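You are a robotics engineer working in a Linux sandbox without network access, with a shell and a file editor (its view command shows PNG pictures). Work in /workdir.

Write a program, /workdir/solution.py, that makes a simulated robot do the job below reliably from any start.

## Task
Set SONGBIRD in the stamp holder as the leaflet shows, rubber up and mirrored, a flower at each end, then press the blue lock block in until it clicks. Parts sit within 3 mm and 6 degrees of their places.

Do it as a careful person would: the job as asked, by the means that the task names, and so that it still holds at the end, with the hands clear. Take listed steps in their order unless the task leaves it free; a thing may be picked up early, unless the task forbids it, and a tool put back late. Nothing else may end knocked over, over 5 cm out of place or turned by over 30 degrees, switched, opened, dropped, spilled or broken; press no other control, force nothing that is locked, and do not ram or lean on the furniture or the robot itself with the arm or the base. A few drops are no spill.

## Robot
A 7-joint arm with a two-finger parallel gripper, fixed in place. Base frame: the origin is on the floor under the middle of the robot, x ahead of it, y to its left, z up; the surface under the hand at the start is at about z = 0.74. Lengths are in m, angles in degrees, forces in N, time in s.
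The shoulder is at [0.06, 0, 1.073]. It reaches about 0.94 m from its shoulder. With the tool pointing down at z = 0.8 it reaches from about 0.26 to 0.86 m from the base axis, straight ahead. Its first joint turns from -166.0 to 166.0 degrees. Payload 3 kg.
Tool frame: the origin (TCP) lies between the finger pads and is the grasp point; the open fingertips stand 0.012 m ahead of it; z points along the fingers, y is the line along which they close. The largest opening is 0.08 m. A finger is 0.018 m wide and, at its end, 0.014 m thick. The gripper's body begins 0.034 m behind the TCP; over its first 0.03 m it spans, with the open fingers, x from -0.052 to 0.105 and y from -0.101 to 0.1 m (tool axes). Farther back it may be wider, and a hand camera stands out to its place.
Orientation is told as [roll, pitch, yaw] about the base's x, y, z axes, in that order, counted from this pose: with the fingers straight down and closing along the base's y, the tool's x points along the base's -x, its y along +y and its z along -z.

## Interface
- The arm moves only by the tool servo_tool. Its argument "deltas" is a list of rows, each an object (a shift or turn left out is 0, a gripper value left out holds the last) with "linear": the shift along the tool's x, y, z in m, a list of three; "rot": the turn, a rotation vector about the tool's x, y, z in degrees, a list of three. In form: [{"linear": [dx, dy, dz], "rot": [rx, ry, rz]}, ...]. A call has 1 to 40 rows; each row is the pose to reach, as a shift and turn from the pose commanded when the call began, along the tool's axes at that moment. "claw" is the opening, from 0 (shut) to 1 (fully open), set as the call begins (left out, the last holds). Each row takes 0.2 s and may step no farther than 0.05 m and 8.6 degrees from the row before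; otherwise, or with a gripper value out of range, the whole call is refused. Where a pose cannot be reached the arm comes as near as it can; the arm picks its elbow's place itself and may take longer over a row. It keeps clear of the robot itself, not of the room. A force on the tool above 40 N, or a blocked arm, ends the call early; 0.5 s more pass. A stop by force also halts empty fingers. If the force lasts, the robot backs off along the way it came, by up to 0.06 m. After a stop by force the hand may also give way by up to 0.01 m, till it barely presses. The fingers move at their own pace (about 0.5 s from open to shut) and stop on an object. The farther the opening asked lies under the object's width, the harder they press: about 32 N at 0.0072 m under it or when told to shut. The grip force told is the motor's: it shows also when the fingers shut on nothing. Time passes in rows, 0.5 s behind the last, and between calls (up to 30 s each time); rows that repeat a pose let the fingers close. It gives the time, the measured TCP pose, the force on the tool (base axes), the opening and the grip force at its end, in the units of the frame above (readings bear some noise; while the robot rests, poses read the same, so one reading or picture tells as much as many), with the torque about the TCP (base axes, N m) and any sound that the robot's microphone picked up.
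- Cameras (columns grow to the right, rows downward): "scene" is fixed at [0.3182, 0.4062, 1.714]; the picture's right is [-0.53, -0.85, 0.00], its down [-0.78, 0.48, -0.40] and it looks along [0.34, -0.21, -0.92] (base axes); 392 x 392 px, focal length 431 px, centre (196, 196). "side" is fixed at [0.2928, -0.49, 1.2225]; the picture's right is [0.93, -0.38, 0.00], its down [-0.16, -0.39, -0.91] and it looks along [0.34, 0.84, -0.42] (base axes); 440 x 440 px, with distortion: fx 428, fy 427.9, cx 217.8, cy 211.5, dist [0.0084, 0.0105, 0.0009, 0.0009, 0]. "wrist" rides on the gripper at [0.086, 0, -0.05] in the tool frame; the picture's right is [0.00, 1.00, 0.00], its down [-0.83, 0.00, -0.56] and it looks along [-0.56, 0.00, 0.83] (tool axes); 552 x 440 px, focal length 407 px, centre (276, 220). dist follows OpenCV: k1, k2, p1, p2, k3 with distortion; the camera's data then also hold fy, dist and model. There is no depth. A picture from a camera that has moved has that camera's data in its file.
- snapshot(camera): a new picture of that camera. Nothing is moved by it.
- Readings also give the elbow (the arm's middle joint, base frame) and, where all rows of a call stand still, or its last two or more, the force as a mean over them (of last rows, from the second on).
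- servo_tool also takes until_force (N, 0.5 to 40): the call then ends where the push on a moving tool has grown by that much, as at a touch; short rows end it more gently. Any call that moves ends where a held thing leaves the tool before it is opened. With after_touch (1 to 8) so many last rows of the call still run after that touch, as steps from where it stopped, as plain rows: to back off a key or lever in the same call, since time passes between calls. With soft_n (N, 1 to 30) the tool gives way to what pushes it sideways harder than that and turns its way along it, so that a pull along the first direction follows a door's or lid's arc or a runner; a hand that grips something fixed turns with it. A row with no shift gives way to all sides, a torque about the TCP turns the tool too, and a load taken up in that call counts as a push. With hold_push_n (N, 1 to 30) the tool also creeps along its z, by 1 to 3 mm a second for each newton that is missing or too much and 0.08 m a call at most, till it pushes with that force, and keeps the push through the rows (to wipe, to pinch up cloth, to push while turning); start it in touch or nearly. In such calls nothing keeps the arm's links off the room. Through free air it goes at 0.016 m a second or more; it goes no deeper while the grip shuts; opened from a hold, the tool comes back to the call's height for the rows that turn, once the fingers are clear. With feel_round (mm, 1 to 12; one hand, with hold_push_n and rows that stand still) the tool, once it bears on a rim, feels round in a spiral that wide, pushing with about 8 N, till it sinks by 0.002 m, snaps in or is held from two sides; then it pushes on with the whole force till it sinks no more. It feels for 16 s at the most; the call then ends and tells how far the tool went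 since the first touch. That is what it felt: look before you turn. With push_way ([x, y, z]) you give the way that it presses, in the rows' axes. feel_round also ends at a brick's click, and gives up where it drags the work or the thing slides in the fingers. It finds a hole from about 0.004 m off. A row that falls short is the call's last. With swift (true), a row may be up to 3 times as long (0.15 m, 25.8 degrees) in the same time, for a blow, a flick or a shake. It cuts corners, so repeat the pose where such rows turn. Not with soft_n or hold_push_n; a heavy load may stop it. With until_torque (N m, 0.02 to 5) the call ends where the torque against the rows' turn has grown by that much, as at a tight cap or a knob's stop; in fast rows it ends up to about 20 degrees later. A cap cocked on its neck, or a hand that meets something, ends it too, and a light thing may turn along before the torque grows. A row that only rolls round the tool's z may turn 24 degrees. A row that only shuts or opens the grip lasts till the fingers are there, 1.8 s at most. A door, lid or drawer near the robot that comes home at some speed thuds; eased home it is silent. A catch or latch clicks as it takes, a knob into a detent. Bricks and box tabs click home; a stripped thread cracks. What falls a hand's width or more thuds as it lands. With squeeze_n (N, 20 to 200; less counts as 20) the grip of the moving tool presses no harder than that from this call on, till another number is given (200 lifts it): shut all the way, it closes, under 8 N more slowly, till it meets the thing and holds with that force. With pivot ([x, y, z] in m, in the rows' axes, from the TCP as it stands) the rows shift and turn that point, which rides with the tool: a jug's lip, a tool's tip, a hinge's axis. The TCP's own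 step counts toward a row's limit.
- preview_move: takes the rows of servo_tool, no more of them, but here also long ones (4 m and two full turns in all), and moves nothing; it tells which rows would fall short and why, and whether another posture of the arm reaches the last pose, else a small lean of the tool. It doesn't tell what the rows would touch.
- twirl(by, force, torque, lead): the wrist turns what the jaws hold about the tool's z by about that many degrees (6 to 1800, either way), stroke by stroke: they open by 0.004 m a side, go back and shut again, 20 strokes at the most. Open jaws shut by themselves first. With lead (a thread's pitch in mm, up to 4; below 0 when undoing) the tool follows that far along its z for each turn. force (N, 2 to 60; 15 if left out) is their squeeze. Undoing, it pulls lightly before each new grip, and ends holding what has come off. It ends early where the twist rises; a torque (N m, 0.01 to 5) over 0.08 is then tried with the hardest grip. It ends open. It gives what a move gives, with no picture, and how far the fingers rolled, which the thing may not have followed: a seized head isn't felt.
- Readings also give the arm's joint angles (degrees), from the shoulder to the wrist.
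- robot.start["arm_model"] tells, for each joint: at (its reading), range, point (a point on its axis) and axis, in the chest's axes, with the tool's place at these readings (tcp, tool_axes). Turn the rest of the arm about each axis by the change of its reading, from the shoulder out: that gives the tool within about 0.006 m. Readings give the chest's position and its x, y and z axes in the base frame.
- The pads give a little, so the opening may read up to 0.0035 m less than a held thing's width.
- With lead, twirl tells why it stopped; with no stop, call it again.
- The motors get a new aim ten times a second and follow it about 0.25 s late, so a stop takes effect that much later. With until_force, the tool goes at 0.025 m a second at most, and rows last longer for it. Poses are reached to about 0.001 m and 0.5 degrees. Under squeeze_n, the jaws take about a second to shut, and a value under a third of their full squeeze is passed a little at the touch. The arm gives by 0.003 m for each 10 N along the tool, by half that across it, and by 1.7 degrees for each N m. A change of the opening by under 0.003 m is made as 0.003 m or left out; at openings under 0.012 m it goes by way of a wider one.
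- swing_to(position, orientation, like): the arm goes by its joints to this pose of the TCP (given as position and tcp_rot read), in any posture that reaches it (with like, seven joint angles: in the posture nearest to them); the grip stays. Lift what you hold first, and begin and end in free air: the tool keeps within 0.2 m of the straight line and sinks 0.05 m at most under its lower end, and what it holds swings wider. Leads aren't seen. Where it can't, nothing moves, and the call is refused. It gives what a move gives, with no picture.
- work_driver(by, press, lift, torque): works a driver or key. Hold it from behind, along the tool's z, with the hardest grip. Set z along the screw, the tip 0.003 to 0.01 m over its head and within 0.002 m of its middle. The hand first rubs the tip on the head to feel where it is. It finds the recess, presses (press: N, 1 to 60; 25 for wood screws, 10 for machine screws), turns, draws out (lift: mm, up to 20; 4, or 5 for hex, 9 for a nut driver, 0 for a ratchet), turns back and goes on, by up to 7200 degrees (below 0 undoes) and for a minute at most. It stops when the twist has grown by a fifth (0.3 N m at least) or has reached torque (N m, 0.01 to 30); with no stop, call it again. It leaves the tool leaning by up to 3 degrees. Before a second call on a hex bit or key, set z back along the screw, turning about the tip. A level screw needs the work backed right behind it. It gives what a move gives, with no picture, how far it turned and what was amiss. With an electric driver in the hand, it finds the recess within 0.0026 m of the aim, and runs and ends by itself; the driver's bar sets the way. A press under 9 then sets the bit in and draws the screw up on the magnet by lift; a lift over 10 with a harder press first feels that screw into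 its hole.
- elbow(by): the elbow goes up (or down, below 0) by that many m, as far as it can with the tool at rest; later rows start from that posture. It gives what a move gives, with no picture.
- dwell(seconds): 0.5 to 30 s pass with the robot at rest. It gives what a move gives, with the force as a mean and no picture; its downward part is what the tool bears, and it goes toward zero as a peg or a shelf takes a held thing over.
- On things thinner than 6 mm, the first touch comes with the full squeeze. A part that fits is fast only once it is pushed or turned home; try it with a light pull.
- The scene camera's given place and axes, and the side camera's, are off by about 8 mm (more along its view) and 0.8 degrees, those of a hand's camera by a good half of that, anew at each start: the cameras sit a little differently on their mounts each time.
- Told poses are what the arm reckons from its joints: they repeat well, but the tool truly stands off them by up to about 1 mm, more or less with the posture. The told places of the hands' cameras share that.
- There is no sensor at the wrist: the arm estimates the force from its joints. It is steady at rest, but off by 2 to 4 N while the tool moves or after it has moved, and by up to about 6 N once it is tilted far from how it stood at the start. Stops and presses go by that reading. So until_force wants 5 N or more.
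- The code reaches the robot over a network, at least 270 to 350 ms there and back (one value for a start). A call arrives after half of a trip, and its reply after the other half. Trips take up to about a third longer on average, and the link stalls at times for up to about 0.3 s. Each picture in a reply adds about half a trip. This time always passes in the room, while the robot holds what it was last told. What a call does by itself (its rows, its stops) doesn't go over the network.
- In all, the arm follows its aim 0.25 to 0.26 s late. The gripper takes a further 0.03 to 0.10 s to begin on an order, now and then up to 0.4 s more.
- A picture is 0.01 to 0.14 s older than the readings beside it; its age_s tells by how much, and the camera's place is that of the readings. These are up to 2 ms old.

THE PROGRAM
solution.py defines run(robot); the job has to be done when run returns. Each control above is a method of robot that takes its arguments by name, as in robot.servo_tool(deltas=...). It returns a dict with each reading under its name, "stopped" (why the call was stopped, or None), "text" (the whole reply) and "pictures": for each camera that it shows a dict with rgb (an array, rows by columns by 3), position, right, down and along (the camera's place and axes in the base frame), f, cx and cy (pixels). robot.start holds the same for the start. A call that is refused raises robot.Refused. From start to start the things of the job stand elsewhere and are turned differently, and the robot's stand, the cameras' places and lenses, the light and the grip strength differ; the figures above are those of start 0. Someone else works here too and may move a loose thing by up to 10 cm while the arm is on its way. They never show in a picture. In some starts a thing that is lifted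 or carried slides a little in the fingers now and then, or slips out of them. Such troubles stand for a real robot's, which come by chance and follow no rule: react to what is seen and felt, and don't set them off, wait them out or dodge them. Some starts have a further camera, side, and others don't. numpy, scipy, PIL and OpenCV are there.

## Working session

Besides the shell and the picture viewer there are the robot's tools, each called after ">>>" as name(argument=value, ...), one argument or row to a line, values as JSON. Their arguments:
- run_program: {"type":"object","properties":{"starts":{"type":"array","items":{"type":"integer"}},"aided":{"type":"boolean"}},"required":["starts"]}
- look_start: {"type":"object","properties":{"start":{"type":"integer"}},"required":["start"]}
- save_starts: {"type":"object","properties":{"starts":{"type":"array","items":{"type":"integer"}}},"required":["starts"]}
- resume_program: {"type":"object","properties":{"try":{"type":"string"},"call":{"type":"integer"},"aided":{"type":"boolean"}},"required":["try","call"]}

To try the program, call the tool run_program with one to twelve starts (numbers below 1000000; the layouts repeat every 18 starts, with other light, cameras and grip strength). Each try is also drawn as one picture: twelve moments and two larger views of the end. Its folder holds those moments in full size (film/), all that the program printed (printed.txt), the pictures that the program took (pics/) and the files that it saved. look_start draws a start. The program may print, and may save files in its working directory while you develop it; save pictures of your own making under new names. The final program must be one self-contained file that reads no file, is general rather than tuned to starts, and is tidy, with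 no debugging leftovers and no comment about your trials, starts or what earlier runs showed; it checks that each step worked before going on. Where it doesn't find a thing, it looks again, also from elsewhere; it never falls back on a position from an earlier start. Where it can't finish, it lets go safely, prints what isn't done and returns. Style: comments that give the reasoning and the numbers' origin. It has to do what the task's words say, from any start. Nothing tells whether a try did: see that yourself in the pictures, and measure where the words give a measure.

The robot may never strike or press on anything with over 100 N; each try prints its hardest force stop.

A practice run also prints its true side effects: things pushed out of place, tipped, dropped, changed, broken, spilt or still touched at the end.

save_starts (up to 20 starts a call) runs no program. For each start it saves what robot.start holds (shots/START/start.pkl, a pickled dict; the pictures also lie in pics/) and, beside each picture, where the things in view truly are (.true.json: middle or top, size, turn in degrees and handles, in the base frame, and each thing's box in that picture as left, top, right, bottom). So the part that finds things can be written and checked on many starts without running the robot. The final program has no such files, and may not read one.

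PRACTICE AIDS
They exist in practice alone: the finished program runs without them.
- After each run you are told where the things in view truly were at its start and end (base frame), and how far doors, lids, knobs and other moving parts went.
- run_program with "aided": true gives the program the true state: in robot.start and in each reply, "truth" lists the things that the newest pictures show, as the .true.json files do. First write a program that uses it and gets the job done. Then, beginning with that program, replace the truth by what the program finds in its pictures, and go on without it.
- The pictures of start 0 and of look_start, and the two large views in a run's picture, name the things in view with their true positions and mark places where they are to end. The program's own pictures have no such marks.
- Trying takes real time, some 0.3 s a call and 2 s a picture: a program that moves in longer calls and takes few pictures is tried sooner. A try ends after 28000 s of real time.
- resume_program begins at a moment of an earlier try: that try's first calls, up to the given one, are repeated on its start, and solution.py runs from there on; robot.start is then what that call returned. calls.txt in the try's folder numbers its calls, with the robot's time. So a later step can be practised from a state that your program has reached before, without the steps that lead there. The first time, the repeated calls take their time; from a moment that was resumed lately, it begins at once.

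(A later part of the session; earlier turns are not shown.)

```bash
cd /workdir/dev; wc -l p?.py harness.py; cat build.sh; cat p1.py
```

```text
   274 p1.py
   489 p2.py
   213 p3.py
   878 p4.py
    52 harness.py
  1906 total
#!/bin/bash
cd /workdir/dev
if [ "$1" = final ]; then cat p1.py p2.py p3.py p4.py | grep -v '# DEV$' > ../solution.py; else cat p1.py p2.py p3.py p4.py harness.py $2 > ../solution.py; fi
python3 -m py_compile ../solution.py && rm -rf ../__pycache__
"""Sets SONGBIRD in the stamp holder, a flower at each end, and presses the lock block home.

The scene camera only tells where the mat lies. All else is measured with the wrist camera, by
fitting the edges of each thing's shape to its pictures. The trough leaves 0.45 mm a side, so the
camera's true seat on the hand is worked out first, and each part is measured in the fingers, in
the same picture as the trough, before it is lowered.

Lengths are in m and angles in degrees unless a name or a factor MM says otherwise.
"""
import functools
import itertools
from collections import namedtuple

import cv2
import numpy as np
from scipy.ndimage import gaussian_filter1d, map_coordinates
from scipy.spatial import ConvexHull
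from scipy.spatial.transform import Rotation

MM = 0.001
DEG = np.pi / 180
UP = np.array([0.0, 0.0, 1.0])


class Trouble(Exception):
    """A step did not work out: look again and try anew."""


# ------------------------------------------------------------------------------------ geometry

def turn(axes, degrees):
    return Rotation.from_euler(axes, degrees, degrees=True).as_matrix()


def spin(vector):
    """The rotation matrix of a rotation vector (radians)."""
    return cv2.Rodrigues(np.array(vector, float))[0]


def spin_of(R):
    return Rotation.from_matrix(R).as_rotvec()


def wrap(degrees):
    return (degrees + 180) % 360 - 180


def norm(v):
    return np.linalg.norm(v, axis=-1)


def unit(v):
    return v / np.maximum(norm(v), 1e-12)[..., None]


def grid(*axes):
    """All combinations of the values given for each axis, as rows."""
    return np.array(list(itertools.product(*axes)), float)


class Pose:
    """A frame: its origin p and its axes, the columns of R. Calling it maps points out of it."""

    def __init__(self, p=(0, 0, 0), R=np.eye(3)):
        self.p, self.R = np.array(p, float), np.array(R, float)

    def __call__(self, points):
        return np.asarray(points) @ self.R.T + self.p

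    def __matmul__(self, other):
        return Pose(self(other.p), self.R @ other.R)

    def inv(self):
        return Pose(-self.p @ self.R, self.R.T)

    def shifted(self, by):
        return Pose(self.p + by, self.R)

    def at_height(self, z):
        return Pose([self.p[0], self.p[1], z], self.R)

    def nudged(self, step, axes):
        """Shifted by step[:3] and turned in place by step[3:] (radians), both in the given axes."""
        return Pose(self.p + axes @ step[:3], spin(axes @ step[3:]) @ self.R)

    def step_to(self, other, axes):
        """The step that nudges this pose into the other."""
        return np.r_[(other.p - self.p) @ axes, spin_of(other.R @ self.R.T) @ axes]

    def near(self, other, length, degrees):
        step = self.step_to(other, np.eye(3))
        return norm(step[:3]) < length and norm(step[3:]) < degrees * DEG

    @property
    def yaw(self):
        return np.arctan2(self.R[1, 0], self.R[0, 0]) / DEG

    @property
    def tilt(self):
        return np.arccos(np.clip(self.R[2, 2], -1, 1)) / DEG


class Box:
    """A block of space between two corners in a frame."""

    def __init__(self, frame, low, high):
        self.pose = frame @ Pose((np.array(low) + high) / 2)
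        self.half = (np.array(high) - low) / 2

    def corners(self):
        return self.pose(grid((-1, 1), (-1, 1), (-1, 1)) * self.half)

    def distance(self, points):
        """How far the points lie outside; below 0 inside."""
        out = abs((points - self.pose.p) @ self.pose.R) - self.half
        return norm(np.maximum(out, 0)) + np.minimum(out.max(-1), 0)

    def cuts(self, eye, points, share):
        """Whether the rays from the eye to the points meet the box within that share of their way."""
        start, way = (eye - self.pose.p) @ self.pose.R, (points - eye) @ self.pose.R
        way = np.where(abs(way) < 1e-9, 1e-9, way)
        a, b = (-self.half - start) / way, (self.half - start) / way
        enter, leave = np.minimum(a, b).max(-1), np.maximum(a, b).min(-1)
        return (enter < leave) & (enter < share) & (leave > 0)


def along_loop(corners, step):
    """Points spread along a closed line of 3-D corners, and the line's direction at each."""
    sides = np.roll(corners, -1, 0) - corners
    counts = np.round(norm(sides) / step).astype(int)
    side = np.repeat(np.arange(len(corners)), counts)
    share = np.concatenate([(np.arange(n) + 0.5) / n for n in counts if n])
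    return corners[side] + sides[side] * share[:, None], unit(sides[side])


def rectangle(half_x, half_y, z=0.0):
    return np.array([[-half_x, -half_y, z], [half_x, -half_y, z], [half_x, half_y, z], [-half_x, half_y, z]])


# ------------------------------------------------------------------------------------ the things
# All sizes were measured in calibrated close-ups of the kit.

# The leaflet's order of setting, from the plain end of the trough to the end marked LOCK. The
# rubber is mirrored, so the word runs backwards; the letters' feet point to the label's side.
ROW = ['flower', *reversed('SONGBIRD'), 'flower', 'lock']

# A block's frame: the middle of its body, x along the word, y to the letter's head, z to the rubber.
WIDTHS = {'flower': 15.4, 'A': 18.4, 'B': 17.1, 'D': 17.2, 'E': 16.0, 'G': 18.3, 'I': 11.0, 'N': 16.7,
          'O': 18.7, 'R': 17.7, 'S': 16.6, 'T': 17.0, 'lock': 22.0}            # mm; A, E, T are spares
HALF_LENGTH, HALF_HEIGHT, RUBBER_TOP = 13 * MM, 12 * MM, 13.7 * MM
# These look (nearly) alike when turned half round. The small letter printed on the foot's face tells.
TWO_WAY = ('I', 'N', 'O', 'S')

# The rubber's outlines from above, in 0.1 mm: counter-clockwise, then any holes, clockwise.
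GLYPHS = {
    'flower': '-42,-62 -27,-63 -13,-56 0,-42 13,-56 27,-63 42,-62 55,-55 62,-42 63,-27 56,-13 42,0 56,13 '
              '63,27 62,42 55,55 42,62 27,63 13,56 0,42 -13,56 -27,63 -42,62 -55,55 -62,42 -63,27 -56,13 '
              '-42,0 -56,-13 -63,-27 -62,-42 -55,-55',
    'A': '-77,-99 -47,-99 -31,-50 31,-50 47,-99 77,-99 19,99 -19,99 / -20,-15 0,48 20,-15',
    'B': '71,-99 71,99 -17,99 -39,92 -55,78 -61,63 -61,36 -53,18 -40,5 -54,-3 -65,-15 -72,-38 -67,-68 '
         '-55,-85 -38,-96 -24,-99 / 39,-68 -15,-68 -30,-63 -38,-49 -37,-30 -28,-17 -7,-12 39,-12 / '
         '38,19 -8,19 -21,24 -27,36 -26,57 -18,66 -1,69 38,69',
    'D': '72,-99 72,99 6,99 -19,94 -43,81 -58,62 -71,19 -70,-21 -58,-61 -40,-84 -22,-94 -4,-99 / '
         '39,-67 4,-67 -12,-62 -24,-51 -31,-38 -39,-12 -38,18 -28,45 -10,62 0,66 39,66',
    'E': '66,-99 66,99 -61,99 -61,68 31,68 31,18 -55,18 -55,-14 31,-14 31,-67 -66,-67 -66,-99',
    'G': '20,-98 43,-87 64,-64 75,-31 77,-4 75,30 65,62 43,87 12,99 -24,98 -41,92 -61,77 -74,50 -46,40 '
         '-36,55 -14,67 4,68 25,58 39,40 44,3 38,-37 25,-57 8,-66 -23,-65 -47,-54 -47,-24 -10,-24 -10,4 '
         '-77,4 -77,-69 -55,-87 -24,-98',
    'I': '-17,-99 17,-99 17,99 -17,99',
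    'N': '-69,-99 -32,-99 39,37 39,-99 69,-99 69,99 32,99 -39,-37 -39,99 -69,99',
    'O': '15,-99 45,-86 63,-66 78,-22 78,22 63,66 45,86 15,99 -15,99 -45,86 -63,66 -78,22 -78,-22 -63,-66 '
         '-45,-86 -15,-99 / 0,-68 -20,-63 -36,-48 -46,-15 -46,15 -36,48 -20,63 0,68 20,63 36,48 46,15 '
         '46,-15 36,-48 20,-63',
    'R': '-73,-99 -38,-99 0,-23 41,-23 41,-99 73,-99 73,99 -26,98 -43,90 -58,76 -66,56 -64,20 -54,0 '
         '-33,-17 / 40,10 -11,10 -23,13 -31,22 -33,48 -22,64 -7,68 40,68',
    'S': '41,-92 55,-81 68,-49 39,-43 34,-54 21,-66 7,-70 -15,-69 -31,-60 -36,-50 -35,-36 -23,-22 33,-4 '
         '54,14 60,27 61,58 53,77 37,91 13,98 -30,95 -50,84 -63,53 -34,47 -27,60 -7,71 9,71 25,62 29,44 '
         '17,26 -32,11 -57,-5 -67,-24 -67,-60 -58,-79 -41,-93 -22,-98 22,-99',
    'T': '-17,-99 17,-99 17,67 71,67 71,99 -71,99 -71,67 -17,67',
}

# The holder's frame: the middle of the brass rim's top, x to the LOCK end, the label on the -y side.
RIM_HALF = (100.35 * MM, 19.6 * MM)
TROUGH_END, TROUGH_DEPTH, PIN_X = 94.55 * MM, 10 * MM, 82.85 * MM
BASE_LOW, BASE_HIGH = np.array([-112, -34, -28]) * MM, np.array([112, 34, -12]) * MM
HOLDER_PARTS = [(BASE_LOW, BASE_HIGH)] + [np.array(corners) * MM for corners in (     # floor, walls and pin
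    ((-100, -19, -12), (100, 19, -10)), ((-100.35, -19.6, -12), (100.35, -13.45, 0)), ((-100.35, 13.45, -12), (100.35, 19.6, 0)),
    ((-100.35, -19.6, -12), (-94.55, 19.6, 0)), ((94.55, -19.6, -12), (100.35, 19.6, 0)), ((81, -2, -10), (85, 2, -1)))]
LABEL = grid(np.linspace(74, 91, 9), np.linspace(-31, -23, 5), [-12]) * MM
PLAY = 0.2 * MM     # a block's share of the 2.3 mm that are left between the plain end and the lock

# The mat's frame: the middle of its top, x away from the robot.
MAT_HALF, MAT_THICKNESS, TABLE_Z = (0.155, 0.42), 9 * MM, 0.74
RAILS = [((0.101, y, 0), (0.109, y + 0.24, 0.006)) for y in (-0.36, 0.12)]
# The leaflet, an A3 sheet, stands somewhere 15 mm or more behind the mat and leans back by 27
# degrees. The walls are farther than 0.17 m behind the mat and 0.19 m from its ends.
LEAFLET_FOOT, LEAFLET_HALF, LEAFLET_LEAN = 0.170, 0.21, 27
WALLS = [((0.325, -2, -1), (1, 2, 2)), ((-0.15, 0.61, -1), (1, 2, 2)), ((-0.15, -2, -1), (1, -0.61, 2))]


def place_in_row(index):
    """Where the part with that index belongs, in the holder's frame."""
    x = -TROUGH_END + (sum(WIDTHS[kind] for kind in ROW[:index]) + WIDTHS[ROW[index]] / 2) * MM
    return Pose([PIN_X if ROW[index] == 'lock' else x + (index + 1) * PLAY, 0, HALF_HEIGHT - TROUGH_DEPTH])


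def in_place(index, pose):
    """The task allows 3 mm and 6 degrees; the rest is left for the error of measuring. The lock
    stands up to 2 mm high till it is pressed."""
    off = place_in_row(index).step_to(pose, np.eye(3))
    highest = (4 if ROW[index] == 'lock' else 2.5) * MM
    return norm(off[:2]) < 2.7 * MM and abs(off[2]) < highest and norm(off[3:]) < 4 * DEG


class Shape:
    """A kind of block: the corners and edges of its body and the outline of its rubber."""

    def __init__(self, kind):
        x, y, z = self.half = np.array([WIDTHS[kind] * MM / 2, HALF_LENGTH, HALF_HEIGHT])
        if kind == 'lock':
            # Its foot tapers by 2.5 mm a side over 6 mm, so that it wedges the row together.
            self.body = corners = np.r_[rectangle(x, y, z), rectangle(x, y, 6 * MM - z), rectangle(x - 2.5 * MM, y, -z)]
            self.top, self.loops = HALF_HEIGHT, []
        else:
            # The wood's edges are rounded; a 0.4 mm bevel gives the same outline.
            signs = grid((-1, 1), (-1, 1), (-1, 1))
            self.body = np.concatenate([signs * (self.half - 0.4 * MM * (1 - axis)) for axis in np.eye(3)])
            corners, self.top = signs * (self.half - 0.2 * MM), RUBBER_TOP
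            flat = [np.array([xy.split(',') for xy in loop.split()], float) for loop in GLYPHS[kind].split('/')]
            self.loops = [np.c_[loop * 0.1 * MM, np.full(len(loop), RUBBER_TOP)] for loop in flat]
            self.glyph, self.glyph_way = map(np.concatenate, zip(*(along_loop(c, 1.5 * MM) for c in self.loops)))
        # Each edge as its two ends and the normals of the two faces that meet there.
        hull = ConvexHull(corners)
        normals = hull.equations[:, :3]
        self.edges = np.array([[*corners[np.delete(hull.simplices[i], k)], normals[i], normals[j]]
                               for (i, k), j in np.ndenumerate(hull.neighbors) if i < j and normals[i] @ normals[j] < 0.99])

    def box(self, pose):
        return Box(pose, -self.half, [*self.half[:2], self.top])


SHAPES = {kind: Shape(kind) for kind in WIDTHS}


def resting_face(shape, up):
    """The outward normal of the face that a block falls on if the vertical runs so in its frame,
    and how far its middle is then towards tipping over, from 0 (flat) to 1 (on the balance)."""
    shares = abs(up) / shape.half
    most = shares.max(-1, keepdims=True)
    return -np.sign(up) * (shares == most), np.median(shares, -1) / most[..., 0]


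def settled(shape, pose, level):
    """The pose in which a block, let go like that, comes to lie on that level."""
    face = resting_face(shape, pose.R[2])[0]
    axis = np.cross(pose.R @ face, -UP)
    return Pose(pose.p, spin(unit(axis) * np.arcsin(norm(axis))) @ pose.R).at_height(level + abs(face) @ shape.half)


class Block:
    """A block as last seen. sure tells whether it is known which way round it is."""

    def __init__(self, kind, pose, sure=False, seen_from=np.inf):
        self.kind, self.pose, self.seen_from = kind, pose, seen_from
        self.sure = sure or kind not in TWO_WAY
        self.shape = SHAPES[kind]

    @property
    def box(self):
        return self.shape.box(self.pose)

    @property
    def upright(self):
        return self.pose.tilt < 12
```

```bash
cd /workdir/dev; cat p3.py
```

```text
# ------------------------------------------------------------------------------------ the arm

TOOL_DOWN = np.diag([-1.0, 1.0, -1.0])
SHOULDER = np.array([0.06, 0.0, 1.073])
FULL_OPENING, FINGER_TIP, FINGER_HALF = 0.08, 12 * MM, 9 * MM


def finger_boxes(tool, opening):
    """Each finger's tip as the robot's data give it, and its shank, which flares outwards."""
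    half = opening / 2
    return [Box(tool @ Pose(R=turn('z', way)), low, high) for way in (0, 180) for low, high in (
        ((-FINGER_HALF, half, -8 * MM), (FINGER_HALF, half + 14.5 * MM, FINGER_TIP)),
        ((-11 * MM, half + 2 * MM, -34 * MM), (11 * MM, half + 26 * MM, -8 * MM)))]


def body_boxes(tool):
    """The gripper's bar, the box and the camera on its two sides, and the wrist, with 2 mm to spare."""
    return [Box(tool, np.array(low) * MM, np.array(high) * MM) for low, high in (
        ((-22, -103, -60), (22, 103, -32)), ((-34, -104, -110), (34, 104, -55)),
        ((-54, -19, -80), (0, 19, -32)), ((0, -16, -100), (107, 16, -32)), ((-80, -80, -260), (80, 80, -110)))]


def hand_boxes(tool, opening):
    return finger_boxes(tool, opening) + body_boxes(tool)


def least_gap(boxes, others):
    """The least room between any of the boxes and any of the others, by separating axes."""
    (pa, Ra, ha), (pb, Rb, hb) = ([np.array(column) for column in zip(*((b.pose.p, b.pose.R.T, b.half) for b in group))]
                                  for group in (boxes, others))
    shape = (len(boxes), len(others), 3, 3)
    Ra, Rb = np.broadcast_to(Ra[:, None], shape), np.broadcast_to(Rb[None], shape)
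    crossed = np.cross(Ra[:, :, :, None], Rb[:, :, None]).reshape(*shape[:2], 9, 3)
    axes = np.concatenate([Ra, Rb, np.where(norm(crossed)[..., None] > 1e-3, unit(crossed), UP)], 2)
    gaps = (abs(np.einsum('abkx,abx->abk', axes, pb[None] - pa[:, None]))
            - np.einsum('abki,ai->abk', abs(axes @ Ra.swapaxes(2, 3)), ha)
            - np.einsum('abki,bi->abk', abs(axes @ Rb.swapaxes(2, 3)), hb))
    return gaps.max(2).min()


def bearing(point):
    return np.arctan2(point[1], point[0] - SHOULDER[0]) / DEG


def lean_and_yaw(tool):
    """Splits the tool's turn into a lean (rotation vector) and a yaw, counted as the last joint runs."""
    axis = np.cross(-UP, tool.R[:, 2])
    lean = unit(axis) * np.arctan2(norm(axis), -tool.R[2, 2])
    middle = bearing(tool.p) + 45       # the last joint's range, -209 to 119, has its middle there
    return lean, middle + wrap(Pose(R=spin(-lean) @ tool.R @ TOOL_DOWN).yaw - middle)


def stretch(tool):
    """From shoulder to wrist. The wrist lies 0.207 m behind the TCP and 0.088 m off the tool's axis."""
    way = tool.p - 0.207 * tool.R[:, 2] - SHOULDER
    along = way @ tool.R[:, 2]
    return np.hypot(along, norm(way - along * tool.R[:, 2]) - 0.088)


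def wrist_bend(tool):
    """The sixth joint's angle, reckoned in the arm's plane with the elbow up. The upper arm spans
    0.327 m and the forearm 0.393 m, at 12 degrees to its axis."""
    out = unit((tool.p - SHOULDER) * [1, 1, 0])
    pitch = np.arctan2(tool.R[:, 2] @ out, tool.R[2, 2]) % (2 * np.pi)
    wrist = (tool.p - SHOULDER) @ (UP + 1j * out) - (0.207 - 0.088j) * np.exp(1j * pitch)
    corner = np.arccos(np.clip((abs(wrist) ** 2 + 0.393 ** 2 - 0.327 ** 2) / (2 * 0.393 * abs(wrist)), -1, 1))
    return (pitch - np.angle(wrist) - corner) / DEG - 12


def reachable(tool):
    """The arm's links span 0.719 m and the sixth joint ends at -33 degrees. The last joint turns 164
    degrees either way from its middle, of which the lean and the elbow's swing may use up some 9."""
    return (0.3 < stretch(tool) < 0.714 and wrist_bend(tool) > -20
            and abs(lean_and_yaw(tool)[1] - bearing(tool.p) - 45) < 155)


def between(start, goal, step):
    """Poses from start (left out) to goal, at most that step and 8 degrees apart."""
    (lean_a, yaw_a), (lean_b, yaw_b) = lean_and_yaw(start), lean_and_yaw(goal)
    degrees = abs(yaw_b - yaw_a) + norm(lean_b - lean_a) / DEG
    count = max(1, int(np.ceil(max(norm(goal.p - start.p) / step, degrees / 8))))
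    return [Pose(start.p + (goal.p - start.p) * k,
                 spin(lean_a + (lean_b - lean_a) * k) @ turn('z', yaw_a + (yaw_b - yaw_a) * k) @ TOOL_DOWN)
            for k in np.arange(1, count + 1) / count]


Grip = namedtuple('Grip', 'cost tool opening pose')     # pose is that of the block
PAD = grid(np.arange(-8, 9, 2), [0], np.arange(-7, 12, 2)) * MM
HAND_CORNERS = np.concatenate([box.corners() for box in hand_boxes(Pose(), 0.03)])
LEANS = np.arange(-55, 56)
LEANING_UPS = np.array([(turn('y', lean) @ TOOL_DOWN)[2] for lean in LEANS])    # the vertical in the tool's frame


def quarter_turns(face):
    """How many it takes to stand a block up that lies on the face with that normal."""
    return 1 + face[..., 2]


def best_release(shape, in_hand):
    """The cost and the lean of the hand with which a block held like that is best let go on the mat.
    The hand leans only so far before it meets the mat, but a block that is well past its balance
    falls the rest of the way. Each quarter turn that it then lacks to stand upright costs 100."""
    faces, tipping = resting_face(shape, LEANING_UPS @ in_hand.R)
    room = (LEANING_UPS @ HAND_CORNERS.T).min(1) - (LEANING_UPS @ in_hand(shape.body).T).min(1)
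    costs = 100 * quarter_turns(faces) + 20 * tipping + 4 * np.maximum(2 - room / MM, 0)
    costs[(room < 0.3 * MM) | (tipping > 0.75)] = np.inf
    return costs.min(), LEANS[costs.argmin()]


@functools.lru_cache(None)
def ways_to_grip(kind, up):
    """The ways to take a block from above if the vertical runs so in its frame, best first: by any
    pair of faces, off its middle, and leaning to gain reach or room or to stand it up. Gives each
    one's cost and the tool's pose in the block's frame."""
    shape, up, ways = SHAPES[kind], np.array(up), []
    lowest = (shape.body @ up).min()
    for across in np.r_[np.eye(3), -np.eye(3)]:
        if abs(across @ up) > 0.65:
            continue
        down = unit(across * (across @ up) - up)
        frame = Pose(R=np.c_[np.cross(across, down), across, down])
        for lean in range(-56, 57, 4):
            R = frame.R @ turn('y', lean)
            deepest = lowest + 1.8 * MM - (HAND_CORNERS @ R.T @ up).min()
            for shift, rise in grid(range(-12, 13, 3), range(0, 22, 2)):
                tool = Pose(frame([shift * MM, 0, -deepest - rise * MM]), R)
                share = np.mean(np.all(abs(tool(PAD)) < shape.half, 1))
                if share > 0.2:
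                    # With 0.6 of the pad on it the block is held well; a pad on the rubber is a last resort.
                    cost = abs(lean) / 10 + abs(shift) / 6 + 20 * abs(share - 0.6) + 8 * abs(across[2])
                    ways.append((cost + best_release(shape, tool.inv())[0], tool))
    return sorted(ways, key=lambda way: way[0])


class Arm:
    """Moves the tool to poses in the base frame and takes the wrist camera's pictures."""

    def __init__(self, robot):
        self.robot = robot
        self.clicked = False        # whether a snap was heard since this was last cleared
        self.take(robot.start)
        self.aim = self.pose
        self.mount = Pose()         # the wrist camera's true pose, seen from its told one
        self.calibrated = False
        self.first_seat = self.seat = self.pose.inv() @ View(robot.start['pictures']['wrist']).told
        self.seat_steps = []

    def take(self, reading):
        self.reading = reading
        self.pose = Pose(reading['position'], turn('xyz', reading['tcp_rot']) @ TOOL_DOWN)
        self.opening = reading['grip_width']
        self.clicked |= any(word in str(reading.get('heard')) for word in ('snap', 'click'))

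    def run(self, poses, **options):
        """Goes through the poses and rests there. Gives the reason if the move was stopped."""
        poses = poses + poses[-1:]
        for first in range(0, len(poses), 40):
            part = poses[first:first + 40]
            steps = [self.aim.step_to(pose, self.aim.R) for pose in part]
            self.take(self.robot.servo_tool(deltas=[
                {'linear': step[:3].tolist(), 'rot': (step[3:] / DEG).tolist()} for step in steps], **options))
            log('   move', fmt(part[-1]), options or '', 'err', part[-1].step_to(self.pose, np.eye(3)) / np.repeat([MM, DEG], 3), 't', self.reading['t'], 'F', self.reading['force'], 'w', self.opening, 'J', np.array(self.reading['joint angles']).round().astype(int), self.reading['stopped'] or '', extras(self.reading))  # DEV
            # Rows count from the pose last commanded, which is not told. The joints stick up to
            # 0.5 mm off it, so it is tracked by reckoning and drawn only partly to the readings.
            if self.reading['stopped'] or not self.pose.near(part[-1], 4 * MM, 2):
                self.aim = self.pose
                return self.reading['stopped'] or 'the arm fell short'
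            self.aim = part[-1].nudged(0.3 * part[-1].step_to(self.pose, np.eye(3)), np.eye(3))
        return None

    def move(self, goal, step=0.04, **options):
        return self.run(between(self.aim, goal, step), **options)

    def raise_elbow(self):
        """The elbow drifts aside as the hand turns, by some 15 degrees of the third joint for each
        quarter turn. Left so, it ends at a joint's limit, and the told poses lose their accuracy."""
        for _ in range(2):
            if abs(self.reading['joint angles'][2]) > 20:
                self.take(self.robot.elbow(by=0.3))
                log('   elbow', np.array(self.reading['joint angles']).round().astype(int), self.aim.step_to(self.pose, np.eye(3)) / np.repeat([MM, DEG], 3))  # DEV
                self.aim = self.pose

    def wound_up(self):
        """Whether the first and third joints have turned far against each other."""
        return abs(self.reading['joint angles'][2]) > 80

    def unwind(self):
        """Takes the plain posture for the present pose, with the arm's joints in one upright plane."""
        self.take(self.robot.swing_to(position=self.reading['position'], orientation=self.reading['tcp_rot'],
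                                      like=[float(bearing(self.pose.p)), -12, 0, 135, 0, 57, 0]))
        log('   unwind', np.array(self.reading['joint angles']).round().astype(int), self.aim.step_to(self.pose, np.eye(3)) / np.repeat([MM, DEG], 3), self.reading['stopped'], self.reading['t'])  # DEV
        self.aim = self.pose

    def grip(self, opening):
        self.run([self.aim], claw=float(np.clip(opening / FULL_OPENING, 0, 1)))

    def push(self, force, **options):
        """Pushes along the fingers with that force for two seconds."""
        self.take(self.robot.servo_tool(deltas=[{}] * 10, hold_push_n=force, **options))
        log('   push', force, options or '', fmt(self.pose), 'F', self.reading.get('mean force'), self.reading['stopped'] or '', extras(self.reading))  # DEV
        self.aim = self.pose

    def look(self):
        """A wrist picture. Its tool is the TCP's pose when it was taken."""
        view = View(self.robot.snapshot(camera='wrist')['pictures']['wrist'])
        # The camera's pose is told more finely than the tool's, so the tool's is taken from it.
        self.seat_steps.append(self.first_seat.step_to(self.pose.inv() @ view.told, np.eye(3)))
        self.seat = self.first_seat.nudged(np.median(self.seat_steps, 0), np.eye(3))
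        view.tool, view.cam = view.told @ self.seat.inv(), view.told @ self.mount
        log('   look', keep(view, self))  # DEV
        return view
```

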